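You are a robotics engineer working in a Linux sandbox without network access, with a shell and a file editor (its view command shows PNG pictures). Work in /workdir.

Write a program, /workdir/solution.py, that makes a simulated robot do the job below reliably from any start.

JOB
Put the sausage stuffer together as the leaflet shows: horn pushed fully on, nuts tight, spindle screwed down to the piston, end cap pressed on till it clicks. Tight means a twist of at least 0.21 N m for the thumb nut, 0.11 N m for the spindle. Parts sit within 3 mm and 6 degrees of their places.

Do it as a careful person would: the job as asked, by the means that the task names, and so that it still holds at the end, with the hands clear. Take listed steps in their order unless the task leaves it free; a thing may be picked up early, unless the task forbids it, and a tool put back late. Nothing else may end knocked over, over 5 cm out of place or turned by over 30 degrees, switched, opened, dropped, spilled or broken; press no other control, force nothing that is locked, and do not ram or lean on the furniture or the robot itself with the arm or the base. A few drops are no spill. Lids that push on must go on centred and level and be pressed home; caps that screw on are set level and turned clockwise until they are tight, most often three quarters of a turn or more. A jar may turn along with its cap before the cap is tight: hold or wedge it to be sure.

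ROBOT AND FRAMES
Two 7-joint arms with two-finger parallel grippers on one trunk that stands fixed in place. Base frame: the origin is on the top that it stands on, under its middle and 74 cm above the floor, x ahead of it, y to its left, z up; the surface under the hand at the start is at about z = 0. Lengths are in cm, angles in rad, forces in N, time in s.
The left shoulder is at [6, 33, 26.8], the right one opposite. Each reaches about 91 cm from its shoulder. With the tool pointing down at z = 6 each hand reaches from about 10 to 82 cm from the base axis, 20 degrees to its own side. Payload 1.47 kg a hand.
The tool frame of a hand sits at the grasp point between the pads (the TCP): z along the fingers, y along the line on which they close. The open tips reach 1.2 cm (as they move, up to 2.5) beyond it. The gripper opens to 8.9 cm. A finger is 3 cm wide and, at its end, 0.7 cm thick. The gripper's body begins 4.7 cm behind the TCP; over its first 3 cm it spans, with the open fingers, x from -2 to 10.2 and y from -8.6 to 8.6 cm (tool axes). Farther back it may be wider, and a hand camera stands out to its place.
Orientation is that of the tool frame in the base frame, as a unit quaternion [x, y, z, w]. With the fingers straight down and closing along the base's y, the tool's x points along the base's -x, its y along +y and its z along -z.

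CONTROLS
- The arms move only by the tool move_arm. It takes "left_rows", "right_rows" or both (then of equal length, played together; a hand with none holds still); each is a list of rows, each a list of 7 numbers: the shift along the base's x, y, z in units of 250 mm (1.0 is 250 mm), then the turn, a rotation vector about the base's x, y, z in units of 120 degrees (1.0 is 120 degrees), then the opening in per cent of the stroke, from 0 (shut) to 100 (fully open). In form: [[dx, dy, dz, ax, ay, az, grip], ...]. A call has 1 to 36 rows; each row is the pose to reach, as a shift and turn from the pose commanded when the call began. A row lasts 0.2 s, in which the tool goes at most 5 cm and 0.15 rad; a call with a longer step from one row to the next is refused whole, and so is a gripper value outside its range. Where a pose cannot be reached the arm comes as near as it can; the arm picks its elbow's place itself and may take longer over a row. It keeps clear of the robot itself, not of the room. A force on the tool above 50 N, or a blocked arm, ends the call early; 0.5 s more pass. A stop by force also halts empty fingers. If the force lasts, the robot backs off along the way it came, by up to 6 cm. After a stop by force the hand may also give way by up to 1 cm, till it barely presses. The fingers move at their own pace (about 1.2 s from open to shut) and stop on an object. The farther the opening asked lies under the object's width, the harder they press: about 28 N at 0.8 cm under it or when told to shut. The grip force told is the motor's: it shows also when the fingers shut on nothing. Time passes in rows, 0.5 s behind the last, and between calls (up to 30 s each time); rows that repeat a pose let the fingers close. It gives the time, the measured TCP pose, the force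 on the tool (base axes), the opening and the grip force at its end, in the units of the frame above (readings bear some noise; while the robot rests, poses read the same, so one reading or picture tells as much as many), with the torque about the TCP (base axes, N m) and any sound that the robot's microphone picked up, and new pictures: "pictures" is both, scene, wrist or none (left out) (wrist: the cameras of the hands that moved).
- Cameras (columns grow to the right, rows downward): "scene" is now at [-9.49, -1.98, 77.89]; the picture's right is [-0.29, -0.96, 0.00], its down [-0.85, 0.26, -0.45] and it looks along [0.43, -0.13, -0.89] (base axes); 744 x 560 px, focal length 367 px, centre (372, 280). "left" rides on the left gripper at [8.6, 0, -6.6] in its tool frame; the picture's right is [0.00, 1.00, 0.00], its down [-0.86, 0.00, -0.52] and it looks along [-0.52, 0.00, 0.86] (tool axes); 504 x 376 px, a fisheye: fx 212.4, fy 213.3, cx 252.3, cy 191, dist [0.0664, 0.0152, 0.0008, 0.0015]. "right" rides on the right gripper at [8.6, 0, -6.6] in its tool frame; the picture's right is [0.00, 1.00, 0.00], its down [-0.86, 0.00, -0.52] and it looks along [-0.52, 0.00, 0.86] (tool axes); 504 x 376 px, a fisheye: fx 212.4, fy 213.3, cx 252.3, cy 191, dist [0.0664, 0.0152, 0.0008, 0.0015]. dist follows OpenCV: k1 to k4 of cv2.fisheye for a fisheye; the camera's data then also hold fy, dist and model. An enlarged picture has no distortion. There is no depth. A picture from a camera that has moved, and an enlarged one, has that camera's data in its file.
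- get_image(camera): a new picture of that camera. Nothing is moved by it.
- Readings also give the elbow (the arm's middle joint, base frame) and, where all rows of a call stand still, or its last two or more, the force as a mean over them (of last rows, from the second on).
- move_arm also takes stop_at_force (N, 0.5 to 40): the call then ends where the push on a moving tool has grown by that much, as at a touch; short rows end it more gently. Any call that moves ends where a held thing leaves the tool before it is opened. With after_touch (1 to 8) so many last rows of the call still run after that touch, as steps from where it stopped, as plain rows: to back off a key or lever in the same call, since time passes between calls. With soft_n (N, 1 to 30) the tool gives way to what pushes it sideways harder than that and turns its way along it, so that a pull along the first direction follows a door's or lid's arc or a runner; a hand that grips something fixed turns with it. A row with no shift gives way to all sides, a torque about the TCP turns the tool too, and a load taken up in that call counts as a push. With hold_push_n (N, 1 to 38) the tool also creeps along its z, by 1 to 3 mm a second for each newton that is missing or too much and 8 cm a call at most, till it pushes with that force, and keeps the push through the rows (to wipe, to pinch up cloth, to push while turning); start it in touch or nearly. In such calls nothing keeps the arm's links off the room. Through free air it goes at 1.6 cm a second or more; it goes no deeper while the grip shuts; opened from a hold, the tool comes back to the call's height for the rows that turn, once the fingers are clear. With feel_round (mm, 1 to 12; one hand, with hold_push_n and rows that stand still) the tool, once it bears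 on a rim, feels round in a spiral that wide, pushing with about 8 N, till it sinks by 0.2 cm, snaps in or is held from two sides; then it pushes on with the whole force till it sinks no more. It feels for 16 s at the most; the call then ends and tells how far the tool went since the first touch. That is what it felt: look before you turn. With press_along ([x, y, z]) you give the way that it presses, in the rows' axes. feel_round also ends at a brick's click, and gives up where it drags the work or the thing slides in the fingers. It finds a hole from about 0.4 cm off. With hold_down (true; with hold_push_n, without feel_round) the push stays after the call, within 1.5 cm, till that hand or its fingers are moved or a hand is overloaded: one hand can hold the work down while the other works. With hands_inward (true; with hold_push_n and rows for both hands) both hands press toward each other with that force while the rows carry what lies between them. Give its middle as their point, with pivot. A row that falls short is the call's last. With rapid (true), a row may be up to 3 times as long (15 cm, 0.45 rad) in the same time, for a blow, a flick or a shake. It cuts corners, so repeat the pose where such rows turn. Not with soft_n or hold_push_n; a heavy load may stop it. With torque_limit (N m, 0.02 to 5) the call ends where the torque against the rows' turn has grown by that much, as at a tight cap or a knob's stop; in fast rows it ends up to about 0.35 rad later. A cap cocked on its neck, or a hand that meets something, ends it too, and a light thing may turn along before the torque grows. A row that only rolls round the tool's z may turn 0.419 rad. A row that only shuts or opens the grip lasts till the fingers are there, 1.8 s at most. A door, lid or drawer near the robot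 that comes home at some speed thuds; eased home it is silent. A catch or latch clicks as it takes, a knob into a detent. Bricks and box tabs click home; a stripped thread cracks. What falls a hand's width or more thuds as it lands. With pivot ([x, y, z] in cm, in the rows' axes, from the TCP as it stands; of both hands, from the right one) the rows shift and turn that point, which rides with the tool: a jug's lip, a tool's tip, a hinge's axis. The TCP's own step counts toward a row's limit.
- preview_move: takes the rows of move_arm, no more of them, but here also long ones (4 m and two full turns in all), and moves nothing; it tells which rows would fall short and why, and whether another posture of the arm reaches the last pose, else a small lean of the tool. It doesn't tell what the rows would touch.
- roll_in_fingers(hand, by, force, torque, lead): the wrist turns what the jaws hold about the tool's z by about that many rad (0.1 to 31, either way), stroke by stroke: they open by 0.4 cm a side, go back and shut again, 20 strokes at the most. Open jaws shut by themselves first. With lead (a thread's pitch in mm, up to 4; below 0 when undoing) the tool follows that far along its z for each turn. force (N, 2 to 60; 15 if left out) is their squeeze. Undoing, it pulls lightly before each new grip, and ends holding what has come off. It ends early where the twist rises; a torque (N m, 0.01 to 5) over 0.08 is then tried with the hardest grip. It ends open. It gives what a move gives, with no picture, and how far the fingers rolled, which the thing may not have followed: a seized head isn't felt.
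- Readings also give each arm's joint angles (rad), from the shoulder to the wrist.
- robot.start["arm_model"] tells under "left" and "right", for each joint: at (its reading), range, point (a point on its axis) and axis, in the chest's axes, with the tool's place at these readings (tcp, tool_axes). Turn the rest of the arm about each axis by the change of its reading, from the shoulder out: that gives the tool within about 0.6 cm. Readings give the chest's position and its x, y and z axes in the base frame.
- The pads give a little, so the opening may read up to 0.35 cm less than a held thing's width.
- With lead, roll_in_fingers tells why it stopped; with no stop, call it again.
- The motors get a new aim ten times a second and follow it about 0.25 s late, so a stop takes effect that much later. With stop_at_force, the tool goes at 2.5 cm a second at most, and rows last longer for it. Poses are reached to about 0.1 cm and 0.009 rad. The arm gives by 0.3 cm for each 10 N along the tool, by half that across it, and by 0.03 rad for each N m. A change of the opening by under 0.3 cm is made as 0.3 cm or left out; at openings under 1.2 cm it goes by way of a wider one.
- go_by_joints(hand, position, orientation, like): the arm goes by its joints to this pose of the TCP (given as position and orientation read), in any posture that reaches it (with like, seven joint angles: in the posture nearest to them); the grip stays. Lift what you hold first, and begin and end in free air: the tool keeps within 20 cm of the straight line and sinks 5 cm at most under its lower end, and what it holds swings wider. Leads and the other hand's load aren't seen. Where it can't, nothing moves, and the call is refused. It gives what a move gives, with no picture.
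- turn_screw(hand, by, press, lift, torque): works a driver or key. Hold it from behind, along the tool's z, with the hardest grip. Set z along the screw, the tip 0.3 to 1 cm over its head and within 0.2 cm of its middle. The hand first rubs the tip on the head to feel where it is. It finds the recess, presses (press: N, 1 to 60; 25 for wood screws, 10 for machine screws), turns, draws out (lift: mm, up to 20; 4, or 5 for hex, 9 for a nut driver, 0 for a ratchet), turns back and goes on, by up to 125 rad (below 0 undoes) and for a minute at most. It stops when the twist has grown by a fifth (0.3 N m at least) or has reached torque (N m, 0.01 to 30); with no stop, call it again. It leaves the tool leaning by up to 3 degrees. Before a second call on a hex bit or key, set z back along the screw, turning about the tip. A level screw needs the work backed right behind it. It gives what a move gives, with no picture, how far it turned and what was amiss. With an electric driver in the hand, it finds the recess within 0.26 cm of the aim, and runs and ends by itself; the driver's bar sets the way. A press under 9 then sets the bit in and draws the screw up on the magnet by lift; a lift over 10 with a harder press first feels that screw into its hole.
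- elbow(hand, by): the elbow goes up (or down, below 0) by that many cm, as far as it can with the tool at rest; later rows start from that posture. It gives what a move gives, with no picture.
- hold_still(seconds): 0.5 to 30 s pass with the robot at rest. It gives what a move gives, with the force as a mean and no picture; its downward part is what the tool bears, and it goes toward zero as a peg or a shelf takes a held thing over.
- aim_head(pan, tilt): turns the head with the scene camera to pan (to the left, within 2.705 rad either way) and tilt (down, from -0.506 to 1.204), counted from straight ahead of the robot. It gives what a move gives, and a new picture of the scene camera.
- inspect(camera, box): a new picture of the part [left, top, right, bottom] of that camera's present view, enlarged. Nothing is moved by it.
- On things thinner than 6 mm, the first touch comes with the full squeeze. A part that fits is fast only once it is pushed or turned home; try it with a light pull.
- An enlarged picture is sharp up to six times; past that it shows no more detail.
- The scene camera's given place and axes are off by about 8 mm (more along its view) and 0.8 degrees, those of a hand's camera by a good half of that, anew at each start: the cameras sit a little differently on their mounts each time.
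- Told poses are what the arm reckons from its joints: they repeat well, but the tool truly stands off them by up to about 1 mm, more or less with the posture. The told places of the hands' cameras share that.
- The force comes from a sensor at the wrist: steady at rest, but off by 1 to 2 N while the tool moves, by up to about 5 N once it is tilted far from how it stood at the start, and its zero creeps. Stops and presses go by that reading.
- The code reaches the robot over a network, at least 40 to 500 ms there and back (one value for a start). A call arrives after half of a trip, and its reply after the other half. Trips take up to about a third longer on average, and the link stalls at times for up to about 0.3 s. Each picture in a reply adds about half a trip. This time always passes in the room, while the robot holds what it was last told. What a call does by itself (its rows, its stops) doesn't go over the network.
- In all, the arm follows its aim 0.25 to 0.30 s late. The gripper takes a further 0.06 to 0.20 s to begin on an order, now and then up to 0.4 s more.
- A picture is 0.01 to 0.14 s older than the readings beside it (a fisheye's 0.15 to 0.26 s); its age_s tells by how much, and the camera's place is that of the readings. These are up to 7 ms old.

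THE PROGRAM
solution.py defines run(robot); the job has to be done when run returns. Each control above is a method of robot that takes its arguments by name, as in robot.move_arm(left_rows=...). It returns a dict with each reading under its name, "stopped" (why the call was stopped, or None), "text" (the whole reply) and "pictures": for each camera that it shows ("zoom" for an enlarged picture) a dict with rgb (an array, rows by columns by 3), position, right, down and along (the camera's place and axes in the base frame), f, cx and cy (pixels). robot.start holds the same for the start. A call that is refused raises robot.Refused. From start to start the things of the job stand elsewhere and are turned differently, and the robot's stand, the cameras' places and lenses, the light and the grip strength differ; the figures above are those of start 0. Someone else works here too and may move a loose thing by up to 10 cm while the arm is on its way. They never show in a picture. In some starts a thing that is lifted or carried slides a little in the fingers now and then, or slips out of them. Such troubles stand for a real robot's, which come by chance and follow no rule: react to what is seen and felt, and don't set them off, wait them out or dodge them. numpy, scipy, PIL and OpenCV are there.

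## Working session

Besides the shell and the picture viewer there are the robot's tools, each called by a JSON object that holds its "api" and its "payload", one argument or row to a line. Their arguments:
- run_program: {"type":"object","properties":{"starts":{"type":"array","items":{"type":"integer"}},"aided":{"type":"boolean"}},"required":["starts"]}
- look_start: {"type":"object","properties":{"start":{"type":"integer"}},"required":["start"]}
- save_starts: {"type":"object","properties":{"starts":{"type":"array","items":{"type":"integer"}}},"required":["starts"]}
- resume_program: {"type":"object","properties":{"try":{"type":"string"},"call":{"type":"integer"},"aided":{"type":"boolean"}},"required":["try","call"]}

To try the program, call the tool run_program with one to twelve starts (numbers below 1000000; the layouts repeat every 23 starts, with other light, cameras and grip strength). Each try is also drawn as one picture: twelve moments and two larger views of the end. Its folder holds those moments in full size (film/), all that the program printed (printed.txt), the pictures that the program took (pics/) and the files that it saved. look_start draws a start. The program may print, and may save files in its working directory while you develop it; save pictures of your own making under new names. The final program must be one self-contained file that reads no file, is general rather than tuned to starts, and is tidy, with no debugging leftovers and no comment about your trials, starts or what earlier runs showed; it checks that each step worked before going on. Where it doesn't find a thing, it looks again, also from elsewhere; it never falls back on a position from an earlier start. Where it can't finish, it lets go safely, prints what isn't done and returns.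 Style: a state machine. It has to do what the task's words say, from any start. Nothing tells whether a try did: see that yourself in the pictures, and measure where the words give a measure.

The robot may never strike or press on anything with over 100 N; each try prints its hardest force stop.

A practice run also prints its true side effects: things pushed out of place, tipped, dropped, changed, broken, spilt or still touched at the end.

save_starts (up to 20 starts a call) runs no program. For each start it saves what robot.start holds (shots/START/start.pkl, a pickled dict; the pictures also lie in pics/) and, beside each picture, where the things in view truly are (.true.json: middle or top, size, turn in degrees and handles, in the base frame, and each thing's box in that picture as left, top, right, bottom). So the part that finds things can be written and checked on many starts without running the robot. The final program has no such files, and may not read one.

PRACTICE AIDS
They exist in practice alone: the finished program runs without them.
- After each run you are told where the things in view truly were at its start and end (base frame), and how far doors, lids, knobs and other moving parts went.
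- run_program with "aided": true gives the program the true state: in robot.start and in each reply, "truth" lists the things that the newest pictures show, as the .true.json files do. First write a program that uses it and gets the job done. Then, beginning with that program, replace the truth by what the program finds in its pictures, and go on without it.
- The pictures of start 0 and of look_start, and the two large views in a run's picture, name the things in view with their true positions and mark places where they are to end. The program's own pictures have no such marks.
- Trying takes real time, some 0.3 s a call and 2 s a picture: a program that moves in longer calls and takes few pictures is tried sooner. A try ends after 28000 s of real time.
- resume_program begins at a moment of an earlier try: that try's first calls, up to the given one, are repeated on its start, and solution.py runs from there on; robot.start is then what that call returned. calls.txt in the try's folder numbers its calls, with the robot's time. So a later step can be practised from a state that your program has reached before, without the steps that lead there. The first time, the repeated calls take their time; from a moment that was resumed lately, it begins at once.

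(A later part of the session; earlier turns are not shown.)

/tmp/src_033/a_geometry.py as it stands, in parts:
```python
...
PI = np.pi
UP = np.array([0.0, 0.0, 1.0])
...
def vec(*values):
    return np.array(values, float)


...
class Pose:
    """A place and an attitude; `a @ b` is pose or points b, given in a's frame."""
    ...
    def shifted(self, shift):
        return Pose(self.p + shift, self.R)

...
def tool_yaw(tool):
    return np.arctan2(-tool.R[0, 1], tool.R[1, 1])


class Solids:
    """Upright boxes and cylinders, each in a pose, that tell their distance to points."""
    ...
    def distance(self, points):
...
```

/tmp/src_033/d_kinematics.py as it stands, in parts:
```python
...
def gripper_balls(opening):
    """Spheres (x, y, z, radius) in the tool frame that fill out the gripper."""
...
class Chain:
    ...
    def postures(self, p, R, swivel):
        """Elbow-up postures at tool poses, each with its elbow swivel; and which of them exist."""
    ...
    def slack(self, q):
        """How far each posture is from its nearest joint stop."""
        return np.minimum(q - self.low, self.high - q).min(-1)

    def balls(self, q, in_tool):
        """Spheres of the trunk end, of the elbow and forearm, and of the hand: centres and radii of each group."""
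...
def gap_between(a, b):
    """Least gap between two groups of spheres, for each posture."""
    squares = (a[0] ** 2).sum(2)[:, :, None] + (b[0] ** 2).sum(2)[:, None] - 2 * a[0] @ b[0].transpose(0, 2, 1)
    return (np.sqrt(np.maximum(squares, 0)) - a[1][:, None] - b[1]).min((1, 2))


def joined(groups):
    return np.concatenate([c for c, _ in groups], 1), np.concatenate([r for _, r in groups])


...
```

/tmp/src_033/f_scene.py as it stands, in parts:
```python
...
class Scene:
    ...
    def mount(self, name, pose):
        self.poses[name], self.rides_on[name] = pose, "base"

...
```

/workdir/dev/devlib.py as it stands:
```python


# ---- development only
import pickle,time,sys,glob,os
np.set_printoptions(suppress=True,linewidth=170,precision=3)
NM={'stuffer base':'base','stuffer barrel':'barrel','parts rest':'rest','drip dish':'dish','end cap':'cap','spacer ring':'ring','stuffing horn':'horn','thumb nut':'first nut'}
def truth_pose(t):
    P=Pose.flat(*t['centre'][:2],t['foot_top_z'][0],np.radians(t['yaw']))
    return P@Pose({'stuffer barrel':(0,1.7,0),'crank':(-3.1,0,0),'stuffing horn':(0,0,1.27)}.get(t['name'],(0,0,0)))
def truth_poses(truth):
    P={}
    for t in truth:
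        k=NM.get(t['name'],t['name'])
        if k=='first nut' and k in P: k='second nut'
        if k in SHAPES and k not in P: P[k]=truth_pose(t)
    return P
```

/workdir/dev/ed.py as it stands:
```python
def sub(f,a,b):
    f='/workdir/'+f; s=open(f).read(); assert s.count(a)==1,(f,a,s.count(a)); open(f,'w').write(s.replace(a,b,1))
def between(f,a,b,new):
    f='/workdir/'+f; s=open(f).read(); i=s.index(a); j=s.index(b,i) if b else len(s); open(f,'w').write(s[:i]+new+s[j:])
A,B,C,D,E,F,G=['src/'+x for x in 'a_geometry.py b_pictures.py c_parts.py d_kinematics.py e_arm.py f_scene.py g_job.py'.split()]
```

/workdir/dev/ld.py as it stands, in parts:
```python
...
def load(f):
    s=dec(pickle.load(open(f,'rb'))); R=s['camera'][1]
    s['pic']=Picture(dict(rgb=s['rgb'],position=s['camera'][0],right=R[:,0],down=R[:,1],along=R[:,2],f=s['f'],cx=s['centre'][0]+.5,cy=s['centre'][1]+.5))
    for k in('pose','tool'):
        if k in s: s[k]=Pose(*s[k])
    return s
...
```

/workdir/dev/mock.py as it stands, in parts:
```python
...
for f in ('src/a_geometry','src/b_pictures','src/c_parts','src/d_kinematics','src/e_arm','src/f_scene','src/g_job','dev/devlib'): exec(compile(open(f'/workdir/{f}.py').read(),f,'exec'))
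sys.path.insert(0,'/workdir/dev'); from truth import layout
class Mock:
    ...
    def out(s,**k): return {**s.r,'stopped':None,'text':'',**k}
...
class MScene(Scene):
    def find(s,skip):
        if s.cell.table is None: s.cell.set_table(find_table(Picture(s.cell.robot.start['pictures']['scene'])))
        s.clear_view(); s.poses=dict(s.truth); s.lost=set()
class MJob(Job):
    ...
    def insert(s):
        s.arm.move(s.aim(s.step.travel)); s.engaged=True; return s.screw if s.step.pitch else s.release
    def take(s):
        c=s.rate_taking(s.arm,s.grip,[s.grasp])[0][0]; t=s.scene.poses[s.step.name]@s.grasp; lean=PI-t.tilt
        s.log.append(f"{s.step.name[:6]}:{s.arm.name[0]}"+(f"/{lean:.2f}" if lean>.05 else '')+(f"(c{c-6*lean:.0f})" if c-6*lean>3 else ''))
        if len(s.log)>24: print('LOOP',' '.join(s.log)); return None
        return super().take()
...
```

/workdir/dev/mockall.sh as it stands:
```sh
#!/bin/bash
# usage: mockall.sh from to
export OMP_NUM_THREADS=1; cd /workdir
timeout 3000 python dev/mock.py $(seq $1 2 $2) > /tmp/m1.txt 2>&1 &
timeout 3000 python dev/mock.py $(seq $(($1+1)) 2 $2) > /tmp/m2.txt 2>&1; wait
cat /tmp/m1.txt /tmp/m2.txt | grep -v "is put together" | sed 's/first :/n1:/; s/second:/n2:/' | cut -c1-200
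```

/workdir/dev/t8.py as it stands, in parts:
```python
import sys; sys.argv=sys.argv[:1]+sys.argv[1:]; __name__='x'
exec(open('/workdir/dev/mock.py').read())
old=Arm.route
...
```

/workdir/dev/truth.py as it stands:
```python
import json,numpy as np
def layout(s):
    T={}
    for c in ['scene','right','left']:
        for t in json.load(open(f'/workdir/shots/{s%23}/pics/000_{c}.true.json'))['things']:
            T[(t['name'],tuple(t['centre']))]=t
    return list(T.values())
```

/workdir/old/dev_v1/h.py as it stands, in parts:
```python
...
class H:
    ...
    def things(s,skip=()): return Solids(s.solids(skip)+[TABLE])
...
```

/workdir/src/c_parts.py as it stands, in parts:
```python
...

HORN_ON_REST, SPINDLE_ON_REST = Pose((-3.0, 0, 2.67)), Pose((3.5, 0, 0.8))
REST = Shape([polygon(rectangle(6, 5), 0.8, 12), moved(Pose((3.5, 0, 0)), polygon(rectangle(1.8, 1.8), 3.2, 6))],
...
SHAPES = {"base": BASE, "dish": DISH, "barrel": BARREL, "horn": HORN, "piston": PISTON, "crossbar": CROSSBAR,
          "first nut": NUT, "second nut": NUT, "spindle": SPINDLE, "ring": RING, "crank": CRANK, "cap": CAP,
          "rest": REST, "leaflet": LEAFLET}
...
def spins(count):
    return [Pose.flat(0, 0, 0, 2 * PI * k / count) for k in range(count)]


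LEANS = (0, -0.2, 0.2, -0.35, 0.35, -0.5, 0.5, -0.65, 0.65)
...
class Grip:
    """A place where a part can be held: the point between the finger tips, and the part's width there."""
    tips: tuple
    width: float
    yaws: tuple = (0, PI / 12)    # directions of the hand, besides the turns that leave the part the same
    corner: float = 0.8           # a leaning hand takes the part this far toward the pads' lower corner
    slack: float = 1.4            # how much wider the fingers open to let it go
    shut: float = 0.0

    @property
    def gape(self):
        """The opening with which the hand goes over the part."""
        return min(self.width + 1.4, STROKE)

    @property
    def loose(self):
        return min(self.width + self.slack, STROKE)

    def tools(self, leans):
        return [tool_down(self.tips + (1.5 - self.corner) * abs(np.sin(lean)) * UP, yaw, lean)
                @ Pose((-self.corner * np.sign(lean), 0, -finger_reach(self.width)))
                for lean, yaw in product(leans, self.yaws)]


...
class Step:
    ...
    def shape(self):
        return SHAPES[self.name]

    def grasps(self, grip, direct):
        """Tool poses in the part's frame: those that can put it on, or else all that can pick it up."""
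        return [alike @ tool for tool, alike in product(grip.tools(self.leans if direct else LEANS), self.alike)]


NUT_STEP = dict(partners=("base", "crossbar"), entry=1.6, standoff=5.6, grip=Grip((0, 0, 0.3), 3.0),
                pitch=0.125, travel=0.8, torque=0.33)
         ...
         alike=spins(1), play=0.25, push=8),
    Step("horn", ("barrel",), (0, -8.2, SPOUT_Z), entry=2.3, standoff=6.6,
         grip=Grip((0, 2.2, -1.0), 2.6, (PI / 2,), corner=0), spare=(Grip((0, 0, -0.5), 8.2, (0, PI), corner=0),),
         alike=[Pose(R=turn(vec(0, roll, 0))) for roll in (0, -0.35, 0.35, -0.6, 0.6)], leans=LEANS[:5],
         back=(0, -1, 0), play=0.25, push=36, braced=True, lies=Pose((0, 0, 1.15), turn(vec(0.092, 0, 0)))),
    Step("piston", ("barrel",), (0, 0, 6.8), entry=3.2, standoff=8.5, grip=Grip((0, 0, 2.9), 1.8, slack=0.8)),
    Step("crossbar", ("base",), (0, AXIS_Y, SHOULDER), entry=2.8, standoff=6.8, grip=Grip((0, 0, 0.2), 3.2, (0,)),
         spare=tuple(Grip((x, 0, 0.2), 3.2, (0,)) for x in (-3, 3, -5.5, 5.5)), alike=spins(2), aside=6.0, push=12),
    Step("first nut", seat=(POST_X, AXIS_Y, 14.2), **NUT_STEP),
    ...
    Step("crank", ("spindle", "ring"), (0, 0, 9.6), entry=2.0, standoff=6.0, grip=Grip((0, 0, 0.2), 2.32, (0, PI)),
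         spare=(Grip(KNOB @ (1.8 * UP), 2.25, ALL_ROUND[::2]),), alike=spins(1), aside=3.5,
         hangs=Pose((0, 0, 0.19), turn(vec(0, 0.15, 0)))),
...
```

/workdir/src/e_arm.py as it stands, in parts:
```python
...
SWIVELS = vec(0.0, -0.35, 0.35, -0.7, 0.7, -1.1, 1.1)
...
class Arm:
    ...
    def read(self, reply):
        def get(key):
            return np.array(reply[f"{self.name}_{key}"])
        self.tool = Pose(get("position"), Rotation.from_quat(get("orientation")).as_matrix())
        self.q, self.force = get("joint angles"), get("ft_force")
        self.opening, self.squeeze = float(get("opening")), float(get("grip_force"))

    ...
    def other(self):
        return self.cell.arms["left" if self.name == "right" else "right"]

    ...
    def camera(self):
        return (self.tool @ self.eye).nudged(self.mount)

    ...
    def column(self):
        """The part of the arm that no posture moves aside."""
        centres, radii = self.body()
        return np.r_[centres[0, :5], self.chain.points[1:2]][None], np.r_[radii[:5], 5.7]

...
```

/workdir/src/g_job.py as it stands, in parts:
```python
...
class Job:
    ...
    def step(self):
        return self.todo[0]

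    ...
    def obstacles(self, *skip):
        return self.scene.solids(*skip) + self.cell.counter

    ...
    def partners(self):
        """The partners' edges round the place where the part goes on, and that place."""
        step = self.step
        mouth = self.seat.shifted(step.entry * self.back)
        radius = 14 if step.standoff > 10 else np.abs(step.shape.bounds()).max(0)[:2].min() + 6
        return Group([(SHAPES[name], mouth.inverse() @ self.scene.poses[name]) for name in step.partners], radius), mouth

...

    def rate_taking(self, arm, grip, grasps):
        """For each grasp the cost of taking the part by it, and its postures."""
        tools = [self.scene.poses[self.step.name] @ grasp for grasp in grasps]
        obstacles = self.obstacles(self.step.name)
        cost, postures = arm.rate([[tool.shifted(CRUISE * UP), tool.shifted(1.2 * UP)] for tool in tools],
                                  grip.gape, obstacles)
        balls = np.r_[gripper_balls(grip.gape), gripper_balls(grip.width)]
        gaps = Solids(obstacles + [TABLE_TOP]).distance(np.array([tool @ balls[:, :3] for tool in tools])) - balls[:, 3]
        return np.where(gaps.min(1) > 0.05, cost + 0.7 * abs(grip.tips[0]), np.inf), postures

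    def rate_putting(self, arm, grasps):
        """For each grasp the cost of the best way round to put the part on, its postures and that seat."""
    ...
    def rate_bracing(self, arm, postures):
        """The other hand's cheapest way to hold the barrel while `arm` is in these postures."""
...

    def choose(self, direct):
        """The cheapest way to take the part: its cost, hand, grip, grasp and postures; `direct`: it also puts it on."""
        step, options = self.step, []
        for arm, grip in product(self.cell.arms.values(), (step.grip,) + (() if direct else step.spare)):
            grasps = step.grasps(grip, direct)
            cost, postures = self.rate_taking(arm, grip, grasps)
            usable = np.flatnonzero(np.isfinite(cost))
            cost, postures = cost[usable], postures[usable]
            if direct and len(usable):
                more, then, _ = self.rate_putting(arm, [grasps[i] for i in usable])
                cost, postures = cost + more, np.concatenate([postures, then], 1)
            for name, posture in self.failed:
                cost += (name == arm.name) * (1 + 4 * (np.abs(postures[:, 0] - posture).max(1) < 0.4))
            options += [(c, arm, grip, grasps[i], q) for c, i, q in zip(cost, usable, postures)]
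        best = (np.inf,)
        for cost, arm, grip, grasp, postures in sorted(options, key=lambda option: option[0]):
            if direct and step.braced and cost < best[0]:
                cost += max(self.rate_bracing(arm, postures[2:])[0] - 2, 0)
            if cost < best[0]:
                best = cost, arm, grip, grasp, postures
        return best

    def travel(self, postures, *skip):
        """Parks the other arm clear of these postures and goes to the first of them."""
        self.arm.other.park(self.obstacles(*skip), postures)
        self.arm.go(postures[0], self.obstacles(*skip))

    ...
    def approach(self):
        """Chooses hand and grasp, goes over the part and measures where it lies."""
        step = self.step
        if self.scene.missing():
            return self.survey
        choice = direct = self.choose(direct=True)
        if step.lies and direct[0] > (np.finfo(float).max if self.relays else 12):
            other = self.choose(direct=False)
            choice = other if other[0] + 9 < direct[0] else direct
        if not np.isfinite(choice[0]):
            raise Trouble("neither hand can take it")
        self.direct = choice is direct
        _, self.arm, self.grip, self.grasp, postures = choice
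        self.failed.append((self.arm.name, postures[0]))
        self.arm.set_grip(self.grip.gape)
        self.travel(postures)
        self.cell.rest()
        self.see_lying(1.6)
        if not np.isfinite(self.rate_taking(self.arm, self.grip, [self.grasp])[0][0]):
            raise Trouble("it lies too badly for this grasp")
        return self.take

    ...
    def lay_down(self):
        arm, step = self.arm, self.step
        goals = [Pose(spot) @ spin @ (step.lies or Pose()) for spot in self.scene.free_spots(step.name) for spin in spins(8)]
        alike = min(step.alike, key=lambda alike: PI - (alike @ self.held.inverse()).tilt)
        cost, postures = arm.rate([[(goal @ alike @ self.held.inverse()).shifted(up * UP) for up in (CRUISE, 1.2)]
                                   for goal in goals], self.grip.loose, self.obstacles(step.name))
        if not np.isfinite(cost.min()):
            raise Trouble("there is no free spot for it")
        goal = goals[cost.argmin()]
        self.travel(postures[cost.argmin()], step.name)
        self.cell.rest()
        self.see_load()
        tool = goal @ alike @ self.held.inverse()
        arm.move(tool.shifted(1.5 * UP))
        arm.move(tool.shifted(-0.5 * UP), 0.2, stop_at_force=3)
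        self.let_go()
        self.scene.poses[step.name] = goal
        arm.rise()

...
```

```bash
cd /workdir; python - <<'EOF'
import sys; sys.path.insert(0,'/workdir/dev')
from truth import layout
for t in layout(4): print({k:v for k,v in t.items() if k not in('box','centre')})
exec(open('/workdir/dev/ed.py').read())
sub(C,'''    shut: float = 0.0

''','''    shut: float = 0.0
    leans: tuple = LEANS
    penalty: float = 0.0

''')
sub(C,'grip.tools(self.leans if direct else LEANS)','grip.tools(self.leans if direct else grip.leans)')
sub(C,''' spare=(Grip((0, 0, -0.5), 8.2, (0, PI), corner=0),),
''','''
         spare=(Grip((0, 0, -0.5), 8.2, (0, PI), corner=0),)
         + tuple(Grip((0, 0.55, -0.9), 2.56, (side * PI / 2,), corner=0, leans=side * vec(0, -0.2, -0.35, -0.5), penalty=8)
                 for side in (-1, 1)),
''')
sub(C,'Grip((x, 0, 0.2), 3.2, (0,)) for x in (-3, 3, -5.5, 5.5)), alike=spins(2), aside=6.0, push=12),','Grip((x, 0, 0.2), 3.2, (0,), penalty=0.7 * abs(x)) for x in (-3, 3, -5.5, 5.5)),\n         alike=spins(2), aside=6.0, push=12),')
sub(C,'ALL_ROUND[::2]),)','ALL_ROUND[::2], penalty=4.5),)')
sub(C,'Pose((-3.0, 0, 2.67))','Pose((-3.0, 0.1, 2.67))')
sub(G,'cost + 0.7 * abs(grip.tips[0])','cost + grip.penalty')
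EOF
OMP_NUM_THREADS=1 python dev/mock.py 18 5 | cut -c1-200 & OMP_NUM_THREADS=1 python dev/mock.py 3 8 | cut -c1-200; wait
```

```text
{'name': 'stuffer base', 'size': [16.0, 19.0, 15.8], 'yaw': -93.0, 'tilt': 0, 'foot_top_z': [0.0, 15.8]}
{'name': 'drip dish', 'size': [5.2, 5.2, 2.2], 'yaw': 152.0, 'tilt': 0, 'foot_top_z': [0.0, 2.2]}
{'name': 'stuffer barrel', 'size': [6.0, 9.4, 10.0], 'yaw': -8.0, 'tilt': 0, 'foot_top_z': [0.0, 10.0]}
{'name': 'stuffing horn', 'size': [2.5, 2.5, 8.2], 'yaw': -79.0, 'tilt': 90, 'foot_top_z': [1.4, 3.9]}
{'name': 'piston', 'size': [5.3, 5.3, 4.2], 'yaw': -125.0, 'tilt': 0, 'foot_top_z': [0.0, 4.2]}
{'name': 'crossbar', 'size': [15.0, 3.2, 1.2], 'yaw': -88.0, 'tilt': 0, 'foot_top_z': [0.0, 1.2]}
{'name': 'spacer ring', 'size': [2.6, 2.6, 0.8], 'yaw': 20.0, 'tilt': 0, 'foot_top_z': [0.0, 0.8]}
{'name': 'crank', 'size': [8.9, 2.3, 4.4], 'yaw': -176.0, 'tilt': 0, 'foot_top_z': [0.0, 4.4]}
{'name': 'thumb nut', 'size': [3.0, 3.0, 1.4], 'yaw': 122.0, 'tilt': 0, 'foot_top_z': [0.0, 1.4]}
{'name': 'thumb nut', 'size': [3.0, 3.0, 1.4], 'yaw': 101.0, 'tilt': 0, 'foot_top_z': [0.0, 1.4]}
{'name': 'spindle', 'size': [2.8, 2.8, 11.6], 'yaw': -79.0, 'tilt': 0, 'foot_top_z': [0.8, 12.4]}
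{'name': 'end cap', 'size': [2.2, 2.2, 1.7], 'yaw': 4.0, 'tilt': 0, 'foot_top_z': [0.0, 1.7]}
{'name': 'leaflet', 'size': [42.0, 19.3, 26.5], 'yaw': -94.0, 'tilt': 0, 'foot_top_z': [0.0, 26.5]}
{'name': 'parts rest', 'size': [12.0, 10.0, 3.2], 'yaw': -79.0, 'tilt': 0, 'foot_top_z': [0.0, 3.2]}
== 3
horn: no grasp brings it to its seat
horn: no grasp brings it to its seat
horn: no grasp brings it to its seat
horn: no grasp brings it to its seat
horn: no grasp brings it to its seat
horn: no grasp brings it to its seat
Not done: horn, piston, crossbar, first nut, second nut, spindle, ring, crank, cap
   3 dish:r [put cinf] dish:l barrel:r horn:r [put cinf] horn:r/0.09 [put cinf] horn:r/0.09 [put cinf] horn:r/0.09 [put cinf] [put cinf] [put cinf] [put cinf] [put cinf] [put cinf] legs 45 cpu 18
== 8
The stuffer is put together.
   8 dish:l [put c5] barrel:l horn:r/0.30(c6) [put cinf] horn:l/0.29 [put c7] piston:l crossb:l first :l second:l spindl:r ring:l crank:l cap:l legs 92 cpu 17
== 18
The stuffer is put together.
   18 dish:r barrel:r horn:l/0.50(c13) [put cinf] horn:l/0.44 [put c5] piston:l crossb:r first :r second:r spindl:r ring:r crank:r cap:l/0.65(c7) [put c5] cap:r legs 88 cpu 18
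== 5
The stuffer is put together.
   5 dish:r barrel:l horn:l/0.65 [put cinf] horn:r/0.09 [put c7] piston:l/0.20 piston:l crossb:l first :l/0.50 [put c5] first :l second:l/0.65 [put c8] second:l spindl:l ring:l crank:l cap:l/0.35 cap:
```

```bash
cd /workdir; cat > dev/t9.py <<'EOF'
import sys; __name__='x'
exec(open('/workdir/dev/mock.py').read())
def parts(s,q,in_tool,things,other,margin):
    near,middle,hand=s.chain.balls(q,in_tool); c,r=joined([(near[0][:,5:],near[1][5:]),middle,hand])
    ua,fa=(middle[0][:,:2],middle[1][:2]),(middle[0][:,-2:],middle[1][-2:])
    return np.array([(gap_between(hand,joined([near,ua]))-1.6)/1.6,gap_between(fa,near),(gap_between((c,r),other)-1.6)/1.6,(s.cell.room.distance(c)-r).min(1)/2,(things.distance(hand[0])-hand[1]).min(1)/margin,(s.chain.slack(q)-.01)/.08]).T
def setup(n,name):
    r=Mock(n); j=MJob(r); j.scene=MScene(j.cell); j.log=[]; r.width=lambda:j.grip.width; j.scene.truth=truth_poses(layout(n)); j.scene.find(None)
    while j.step.name!=name: s=j.todo.pop(0); j.scene.mount(s.name,j.scene.poses[s.partners[0]]@Pose(s.seat))
    return j
def why(j,arm,t,opening,tag=''):
    q,f=arm.chain.postures(np.tile(t.p,(7,1)),np.tile(t.R,(7,1,1)),SWIVELS)
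    s=parts(arm,q,gripper_balls(opening),Solids(j.obstacles(j.step.name)),arm.other.column(),.8); b=np.argmax(s.min(1)-99*~f)
    if s[b].min()>-.3 and f[b]: print(arm.name,tag,'lean %.2f yaw %.0f'%(PI-t.tilt,np.degrees(tool_yaw(t))),s[b].round(1),q[b].round(1))
EOF
cat > /tmp/t.py <<'EOF'
exec(open('/workdir/dev/t9.py').read())
for n in (3,16):
  j=setup(n,'horn'); st=j.step; j.scene.poses['horn']=Pose((100,100,0))
  for y in (2.2,1.7):
    st.grip.tips=(0,y,-1.0)
    for arm in j.cell.arms.values():
        for lean in (0,.2,.35,.5):
            g=st.grip.tools([lean]); c,q,seats=j.rate_putting(arm,g)
            if np.isfinite(c[0]): print(n,y,arm.name,lean,'put %.1f'%c[0],'roll %.2f'%seats[0].tilt,'brace %.1f'%j.rate_bracing(arm,q[0])[0])
j=setup(3,'horn'); st=j.step;st.grip.tips=(0,2.2,-1.0); seat=j.scene.poses['barrel']@Pose(st.seat)
for arm in j.cell.arms.values():
  for lean in (0,.2):
    for k,a in enumerate(st.alike):
        for nm,sh in(('end',1.2*UP),('off',6.6*seat.R@vec(0,-1,0))): why(j,arm,(seat@a@st.grip.tools([lean])[0]).shifted(sh),4,f'{lean} {k} {nm}')
EOF
OMP_NUM_THREADS=1 python /tmp/t.py
```

```text
3 2.2 left 0 put 7.4 roll 0.00 brace inf
3 2.2 left 0.2 put 6.5 roll 0.00 brace inf
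3 2.2 left 0.35 put 4.4 roll 0.00 brace inf
3 2.2 right 0.2 put 10.3 roll 0.35 brace 2.3
3 2.2 right 0.35 put 8.3 roll 0.35 brace 2.3
3 2.2 right 0.5 put 7.3 roll 0.35 brace 2.3
3 1.7 left 0 put 2.3 roll 0.00 brace inf
3 1.7 left 0.2 put 2.1 roll 0.00 brace inf
3 1.7 right 0.2 put 8.5 roll 0.35 brace 2.3
3 1.7 right 0.35 put 6.4 roll 0.35 brace 2.3
3 1.7 right 0.5 put 4.8 roll 0.35 brace 2.3
16 2.2 left 0.2 put 12.9 roll 0.35 brace 4.0
16 2.2 right 0.2 put 12.9 roll 0.35 brace 2.7
16 1.7 left 0.35 put 15.7 roll 0.60 brace 5.0
left 0 0 end lean 0.00 yaw 94 [18.5 21.4  5.3  3.4  0.9 15.5] [ 1.3  0.4  0.   1.9  0.   0.8 -0.2]
left 0 0 off lean 0.00 yaw 94 [19.1 24.   3.3  5.4  1.4 17.1] [ 1.   0.7  0.4  1.6 -0.3  0.9 -0. ]
left 0 1 end lean 0.35 yaw 94 [18.3 20.9  2.5  1.8  0.6 14.9] [ 1.4  0.4  0.   2.  -0.5  0.8  0.3]
left 0 2 end lean 0.35 yaw 94 [18.7 22.8  6.9  4.7  0.6 17.2] [ 1.1  0.5  0.   1.8  0.4  1.  -0.6]
left 0 2 off lean 0.35 yaw 94 [19.3 25.4  4.6  4.1  0.4 16.3] [ 1.2  0.7  0.   1.4  0.4  1.1 -0.5]
left 0 3 end lean 0.60 yaw 94 [17.  18.8  0.8  3.1  0.  15.6] [ 0.9  0.6  0.7  1.9 -1.1  1.1  0.7]
left 0 4 end lean 0.60 yaw 94 [18.9 24.   7.5  5.8  0.  17.6] [ 1.   0.6  0.   1.6  0.6  1.2 -0.8]
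left 0 4 off lean 0.60 yaw 94 [19.4 23.7  5.5  7.1 -0.2 10.4] [ 0.4  1.2  1.1  1.3 -0.4  1.3 -0.1]
left 0.2 0 end lean 0.20 yaw 94 [19.1 22.   4.8  6.5  1.1 16.8] [ 0.7  0.7  0.7  1.6 -0.5  1.2  0.1]
left 0.2 0 off lean 0.20 yaw 94 [19.4 26.5  2.9  4.5  1.8 14.8] [ 1.1  0.9  0.4  1.2 -0.3  1.3 -0. ]
left 0.2 1 end lean 0.40 yaw 94 [18.3 20.1  0.   6.5  0.9 14.1] [ 0.6  0.9  1.1  1.6 -1.1  1.5  0.5]
left 0.2 2 end lean 0.40 yaw 94 [19.2 24.8  6.4  6.5  0.9 16.7] [ 0.9  0.7  0.4  1.5  0.   1.3 -0.4]
left 0.2 2 off lean 0.40 yaw 94 [19.4 27.2  4.3  1.4  0.8 13.2] [ 1.4  1.  -0.4  1.   0.5  1.5 -0.5]
left 0.2 4 end lean 0.63 yaw 94 [19.4 23.4  7.3  7.3  0.8 11.1] [ 0.4  1.2  1.1  1.3 -0.4  1.5 -0.1]
left 0.2 4 off lean 0.63 yaw 94 [19.2 27.8  5.5  5.2  0.1 10.2] [ 1.1  1.1  0.   0.8  0.4  1.7 -0.5]
right 0 0 end lean 0.00 yaw 94 [ 3.5  5.1 26.3  6.2  0.9  1.2] [ 1.6 -1.2 -1.1  3.  -1.1  1.2  2.9]
right 0 0 off lean 0.00 yaw 94 [ 1.4  3.1 30.3  4.5  1.4  0.2] [ 1.1 -1.3 -1.1  3.1 -1.1  1.3  2.6]
right 0 2 end lean 0.35 yaw 94 [ 6.9  8.2 27.   7.6  0.6  4. ] [ 0.2 -0.4  0.4  2.8  0.3  1.   1.8]
right 0 2 off lean 0.35 yaw 94 [ 4.6  7.6 28.3  7.8  0.4  2.9] [ 0.3 -0.4  0.   2.9  0.1  1.   1.7]
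right 0 4 end lean 0.60 yaw 94 [ 7.5 11.2 27.5  7.7  0.   6.4] [ 0.1 -0.1  0.4  2.6  0.3  1.2  1.8]
right 0 4 off lean 0.60 yaw 94 [ 5.5 10.6 29.2  8.3 -0.2  5.5] [ 0.6 -0.1 -0.4  2.7  0.1  1.1  1.7]
right 0.2 0 end lean 0.20 yaw 94 [ 1.5  3.1 27.8  4.8  1.1  0.2] [ 1.2 -1.2 -1.1  3.1 -1.   1.1  2.6]
right 0.2 2 end lean 0.40 yaw 94 [ 5.7  7.  28.5  9.6  0.9  2.9] [ 1.  -0.5 -0.7  2.9 -0.   0.9  2. ]
right 0.2 2 off lean 0.40 yaw 94 [ 3.6  4.1 27.6  4.7  0.8  3. ] [-0.5 -0.5  0.7  2.9  0.6  1.1  1.2]
right 0.2 4 end lean 0.63 yaw 94 [ 7.3 10.3 28.   7.7  0.8  5.7] [-0.  -0.1  0.4  2.7  0.4  1.2  1.6]
right 0.2 4 off lean 0.63 yaw 94 [ 5.5  7.  28.8  8.6  0.1  5.3] [-0.6 -0.2  0.7  2.7  0.3  1.2  1.4]
```

```bash
cd /workdir; cat > /tmp/e3.py <<'EOF'
exec(open('/workdir/dev/ed.py').read())
between(C,'    def grasps(self, grip, direct)','NUT_STEP','\n')
sub(C,'        return SHAPES[self.name]\n\n\n','        return SHAPES[self.name]\n\n\n') 
sub(C,'''    def tools(self, leans):
''','''    def grasps(self, leans):
        """Tool poses in the part's frame."""
''')
sub(G,'''    def rate_taking(self, arm, grip, grasps):
        """For each grasp the cost of taking the part by it, and its postures."""
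        tools = [self.scene.poses[self.step.name] @ grasp for grasp in grasps]
''','''    def rate_taking(self, arm, grip, tools):
        """For each tool pose the cost of taking the part there, and its postures."""
''')
between(G,'    def choose','    def travel','''    def rate_mounting(self, arm, grasps):
        """For each grasp the cost of putting the part on, the other hand's help included, and its postures."""
        cost, postures, _ = self.rate_putting(arm, grasps)
        if self.step.braced:
            for i in np.flatnonzero(np.isfinite(cost)):
                cost[i] += max(self.rate_bracing(arm, postures[i])[0] - 2, 0)
        return cost, postures

    def rate_lying(self, poses):
        """For each of these poses on the table, the cost of taking the part from there to its seat."""
        grip, best = self.step.grip, np.full(len(poses), 40.0)
        grasps = grip.grasps(self.step.leans)
        for arm in self.cell.arms.values():
            cost = self.rate_mounting(arm, grasps)[0]
            for i in np.argsort(cost)[:min(3, np.isfinite(cost).sum())]:
                best = np.minimum(best, cost[i] + self.rate_taking(arm, grip, [pose @ grasps[i] for pose in poses])[0])
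        return best

    def choose(self, direct):
        """The cheapest way to take the part: its cost, hand, grip, grasp and postures; `direct`: it also puts it on."""
        step, best = self.step, (np.inf,)
        for arm, grip in product(self.cell.arms.values(), (step.grip,) + (() if direct else step.spare)):
            plain = grip.grasps(step.leans if direct else grip.leans)
            grasps = [alike @ grasp for grasp, alike in product(plain, step.alike)]
            cost, postures = self.rate_taking(arm, grip, [self.scene.poses[step.name] @ grasp for grasp in grasps])
            if direct and np.isfinite(cost.min()):
                more, then = (np.repeat(rated, len(step.alike), 0) for rated in self.rate_mounting(arm, plain))
                cost, postures = cost + more, np.concatenate([postures, then], 1)
            for name, posture in self.failed:
                cost += (name == arm.name) * (1 + 4 * (np.abs(postures[:, 0] - posture).max(1) < 0.4))
            if cost.min() < best[0]:
                best = cost.min(), arm, grip, grasps[cost.argmin()], postures[cost.argmin()]
        return best

''')
sub(G,'self.rate_taking(self.arm, self.grip, [self.grasp])[0][0]','self.rate_taking(self.arm, self.grip, [self.scene.poses[step.name] @ self.grasp])[0][0]')
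sub(G,'''        goal = goals[cost.argmin()]
''','''        cost += self.rate_lying(goals) + 0.02 * np.arange(len(goals))
        goal = goals[cost.argmin()]
''')
sub('dev/mock.py',"s.rate_taking(s.arm,s.grip,[s.grasp])","s.rate_taking(s.arm,s.grip,[s.scene.poses[s.step.name]@s.grasp])")
EOF
python /tmp/e3.py; sed -n '/def shape/,/NUT_STEP = /p' src/c_parts.py; cat > /tmp/t.py <<'EOF'
exec(open('/workdir/dev/t9.py').read())
for n in map(int,sys.argv[1:]):
  j=setup(n,'horn'); st=j.step; j.scene.poses['horn']=Pose((100,100,0)); out=[]
  for y,z,sl in ((2.2,-1.,.8),(2.0,-.9,.8),(1.7,-.9,.8)):
    st.grip.tips=(0,y,z); st.grip.slack=sl
    c=np.array([j.rate_mounting(arm,st.grip.grasps((0,.2,.35)))[0] for arm in j.cell.arms.values()]); out.append(c.min(0).round(0))
  print(n,*out)
EOF
OMP_NUM_THREADS=1 python /tmp/t.py $(seq 0 2 22) > /tmp/o1 & OMP_NUM_THREADS=1 python /tmp/t.py $(seq 1 2 22); wait; cat /tmp/o1
```

```text
    def shape(self):
        return SHAPES[self.name]


NUT_STEP = dict(partners=("base", "crossbar"), entry=1.6, standoff=5.6, grip=Grip((0, 0, 0.3), 3.0),
1 [12. 10.  7.] [10.  8.  5.] [5. 3. 4.]
3 [inf 11. 10.] [14.  9.  9.] [12.  9.  8.]
5 [13. 12. 15.] [10. 12. 15.] [ 6. 12. 14.]
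7 [13. 10.  7.] [10.  8.  4.] [5. 3. 4.]
9 [13. 10.  7.] [10.  8.  4.] [5. 3. 3.]
11 [14. 11.  8.] [11.  9.  5.] [6. 4. 4.]
13 [13. 10.  7.] [10.  8.  4.] [5. 3. 3.]
15 [13. 10. 12.] [10.  8. 12.] [ 8.  5. 14.]
17 [14. 11.  8.] [11.  9.  5.] [7. 4. 4.]
19 [13. 10.  7.] [10.  8.  4.] [5. 3. 4.]
21 [12. 10.  7.] [10.  8.  4.] [5. 3. 4.]
0 [13. 10.  7.] [10.  8.  4.] [5. 3. 3.]
2 [17. 10.  7.] [13.  8.  4.] [8. 3. 3.]
4 [12. 10.  7.] [10.  8.  4.] [5. 3. 4.]
6 [14. 10.  7.] [10.  8.  4.] [5. 3. 4.]
8 [13. 11.  9.] [11.  9. 10.] [ 8.  7. 10.]
10 [13. 12. inf] [10. 13. inf] [ 8. 12. inf]
12 [12. 10.  7.] [10.  8.  4.] [5. 3. 3.]
14 [14. 10.  7.] [10.  8.  4.] [5. 3. 3.]
16 [inf 14. inf] [14. 14. 16.] [13. inf 17.]
18 [20. 17. 13.] [17. 14. 10.] [14.  9.  9.]
20 [13. 10.  7.] [10.  8.  4.] [5. 3. 5.]
22 [14. 11.  7.] [11.  8.  4.] [7. 4. 4.]
```

```bash
cd /workdir; cat > /tmp/e4.py <<'EOF'
exec(open('/workdir/dev/ed.py').read())
sub(C,'Grip((0, 2.2, -1.0), 2.6, (PI / 2,), corner=0),','Grip((0, 1.7, -0.9), 2.6, (PI / 2,), corner=0, slack=0.8),')
sub(C,'entry=2.3, standoff=6.6','entry=2.3, standoff=5.4')
EOF
python /tmp/e4.py; time dev/mockall.sh 0 22 | uniq | sed 's/\[put cinf\] //g' | cut -c1-150 | grep -v "^=="
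```

```text
   0 dish:r barrel:r horn:r horn:r/0.29 piston:r/0.50 piston:r crossb:r n1:l n2:l spindl:l ring:l crank:r cap:r legs 74 cpu 25
   2 dish:r barrel:r horn:r horn:r/0.29 piston:l/0.50 piston:l crossb:l n1:l n2:r spindl:r ring:l crank:l/0.35 crank:l cap:l/0.65(c9) [put c5] cap:r l
   4 dish:r barrel:r horn:r horn:l/0.29 piston:l crossb:r n1:l n2:l spindl:l ring:l crank:l cap:l/0.65 [put c5] cap:r legs 86 cpu 26
   6 dish:r barrel:r horn:r horn:r/0.29 piston:r crossb:l n1:r n2:r spindl:r ring:l(c3) crank:r cap:l legs 82 cpu 26
   8 dish:l [put c5] barrel:l horn:r/0.30(c6) horn:l/0.09 [put c4] piston:l crossb:l n1:l n2:l spindl:r ring:l crank:l cap:l legs 92 cpu 21
   10 dish:l barrel:l horn:r horn:r/0.09 piston:r crossb:r n1:l n2:r spindl:r ring:l crank:l cap:l legs 97 cpu 22
   12 dish:r/0.35 dish:r barrel:r horn:l horn:l/0.29 piston:l/0.20 piston:l crossb:r n1:r n2:r spindl:r ring:r crank:r cap:r legs 79 cpu 27
   14 dish:r barrel:r/0.35 barrel:r horn:r horn:r/0.29 piston:r crossb:l n1:r n2:r spindl:r ring:r crank:l cap:l legs 82 cpu 27
   16 dish:l barrel:l horn:r horn:r/0.09 [put c10] piston:r(c9) crossb:r n1:r n2:l spindl:l ring:l crank:l cap:r legs 83 cpu 31
   18 dish:r barrel:r horn:l/0.50(c13) horn:l/0.29 piston:l crossb:r n1:r n2:r spindl:r ring:r crank:r cap:l/0.65(c7) [put c5] cap:l legs 85 cpu 22
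   20 dish:r/0.65 [put c5] dish:r barrel:r horn:r horn:r/0.29 piston:l crossb:l n1:l n2:r/0.65 [put c9] second:r spindl:r ring:r crank:r/0.35 crank:r 
   22 dish:l barrel:l horn:l horn:r/0.29 piston:l crossb:l n1:l/0.65(c5) [put c9] first :l n2:l spindl:l ring:l/0.50 ring:l crank:l/0.65 [put c5] cran
   1 dish:r barrel:r horn:r horn:l/0.29 piston:l/0.35 piston:l crossb:r n1:l/0.35 first :l n2:r spindl:r ring:r/0.50(c6) ring:r crank:r cap:r legs 91 
   3 dish:r dish:l barrel:r horn:r horn:r/0.29 [put c11] piston:r/0.35 piston:r crossb:r(c4) crossb:r n1:r n2:r spindl:r ring:r crank:r cap:r legs 90 
   5 dish:r barrel:l horn:l/0.65 horn:r/0.09 piston:l/0.20 piston:l crossb:l n1:l/0.50 [put c5] first :l n2:l/0.65 [put c8] second:l spindl:l ring:l c
   7 dish:r/0.20 dish:r barrel:l horn:r horn:r/0.29 piston:l crossb:l n1:l n2:l spindl:l ring:l crank:l cap:r legs 85 cpu 25
   9 dish:r barrel:r horn:r horn:r/0.29 piston:r crossb:l n1:r n2:r spindl:r ring:r crank:r cap:r legs 71 cpu 22
   11 dish:r barrel:l horn:l horn:r/0.29 piston:r crossb:r n1:r(c8) n2:r spindl:r ring:r crank:r cap:r legs 77 cpu 21
   13 dish:r/0.20 dish:r barrel:r/0.50 barrel:r horn:r horn:r/0.29 piston:r crossb:l n1:r(c5) n2:r spindl:r ring:r crank:r cap:r legs 87 cpu 26
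   15 dish:r/0.50(c4) dish:r barrel:r horn:r horn:r/0.09 [put c4] piston:l crossb:r n1:l n2:r spindl:r ring:r crank:r cap:r legs 80 cpu 23
   17 dish:r barrel:l(c6) horn:l horn:r/0.29 piston:r/0.50 piston:r crossb:r n1:r n2:r spindl:r ring:r crank:l(c5) crank:l cap:r legs 87 cpu 27
   19 dish:r barrel:r horn:l horn:r/0.29 piston:l crossb:l n1:l n2:l spindl:l ring:l crank:l/0.50(c5) crank:l cap:l legs 89 cpu 30
   21 dish:r barrel:r horn:r horn:r/0.29 piston:l crossb:r(c7) n1:r n2:l spindl:l ring:l crank:l cap:l legs 71 cpu 25
real	5m18.205s
user	9m11.899s
sys	0m28.435s
```

```bash
cd /workdir; python - <<'EOF'
exec(open('/workdir/dev/ld.py').read())
fs=[sorted(glob.glob(d+'/m*.pkl'))[0] for d in sorted(glob.glob('/workdir/runs/03[03]_start*'))]
print(len(fs))
for f in fs:
    s=load(f); print(f[14:],s['rgb'].shape[:2],round(s['f']),s['pic'].camera.p.round(1),'missing:',[k for k in SHAPES if k not in s['truth']])
s=load(fs[4]); cv2.imwrite('/workdir/pics/s.png',cv2.resize(s['rgb'][:,:,::-1],None,fx=.75,fy=.75,interpolation=cv2.INTER_AREA))
EOF
```

```text
24
030_start100/m0011.pkl (1680, 2232) 892 [-10.    0.   77.2] missing: ['rest', 'leaflet']
030_start101/m0012.pkl (1680, 2232) 916 [-10.   -0.   77.2] missing: ['rest', 'leaflet']
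030_start102/m0012.pkl (1680, 2232) 1046 [-10.   -0.   77.2] missing: ['rest', 'leaflet']
030_start103/m0013.pkl (1680, 2232) 1088 [-10.    0.   77.2] missing: ['rest', 'leaflet']
030_start104/m0013.pkl (1680, 2232) 837 [-10.   -0.   77.2] missing: ['rest', 'leaflet']
030_start105/m0012.pkl (1680, 2232) 1133 [-10.   -0.   77.2] missing: ['rest', 'leaflet']
030_start106/m0012.pkl (1680, 2232) 1039 [-10.   -0.   77.2] missing: ['rest', 'leaflet']
030_start107/m0011.pkl (1680, 2232) 1029 [-10.    0.   77.2] missing: ['rest', 'leaflet']
030_start108/m0012.pkl (1680, 2232) 1024 [-10.   -0.   77.2] missing: ['rest', 'leaflet']
030_start109/m0012.pkl (1680, 2232) 1108 [-10.    0.   77.2] missing: ['rest', 'leaflet']
030_start110/m0012.pkl (1680, 2232) 880 [-10.   -0.   77.2] missing: ['rest', 'leaflet']
030_start111/m0013.pkl (1680, 2232) 842 [-10.    0.   77.2] missing: ['rest', 'leaflet']
033_start112/m0013.pkl (1680, 2232) 843 [-10.   -0.   77.2] missing: ['rest', 'leaflet']
033_start113/m0013.pkl (1680, 2232) 861 [-10.   -0.   77.2] missing: ['rest', 'leaflet']
033_start114/m0012.pkl (1680, 2232) 862 [-10.   -0.   77.2] missing: ['rest', 'leaflet']
033_start115/m0012.pkl (1680, 2232) 848 [-10.   -0.   77.2] missing: ['rest', 'leaflet']
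033_start116/m0012.pkl (1680, 2232) 889 [-10.    0.   77.2] missing: ['rest', 'leaflet']
033_start117/m0013.pkl (1680, 2232) 884 [-10.    0.   77.2] missing: ['rest', 'leaflet']
033_start118/m0013.pkl (1680, 2232) 889 [-10.   -0.   77.2] missing: ['piston', 'rest', 'leaflet']
033_start119/m0013.pkl (1680, 2232) 852 [-10.    0.   77.2] missing: ['rest', 'leaflet']
033_start120/m0012.pkl (1680, 2232) 934 [-10.    0.   77.2] missing: ['rest', 'leaflet']
033_start121/m0013.pkl (1680, 2232) 903 [-10.    0.   77.2] missing: ['rest', 'leaflet']
033_start122/m0014.pkl (1680, 2232) 916 [-10.    0.   77.2] missing: ['rest', 'leaflet']
033_start123/m0013.pkl (1680, 2232) 885 [-10.    0.   77.2] missing: ['rest', 'leaflet']
```

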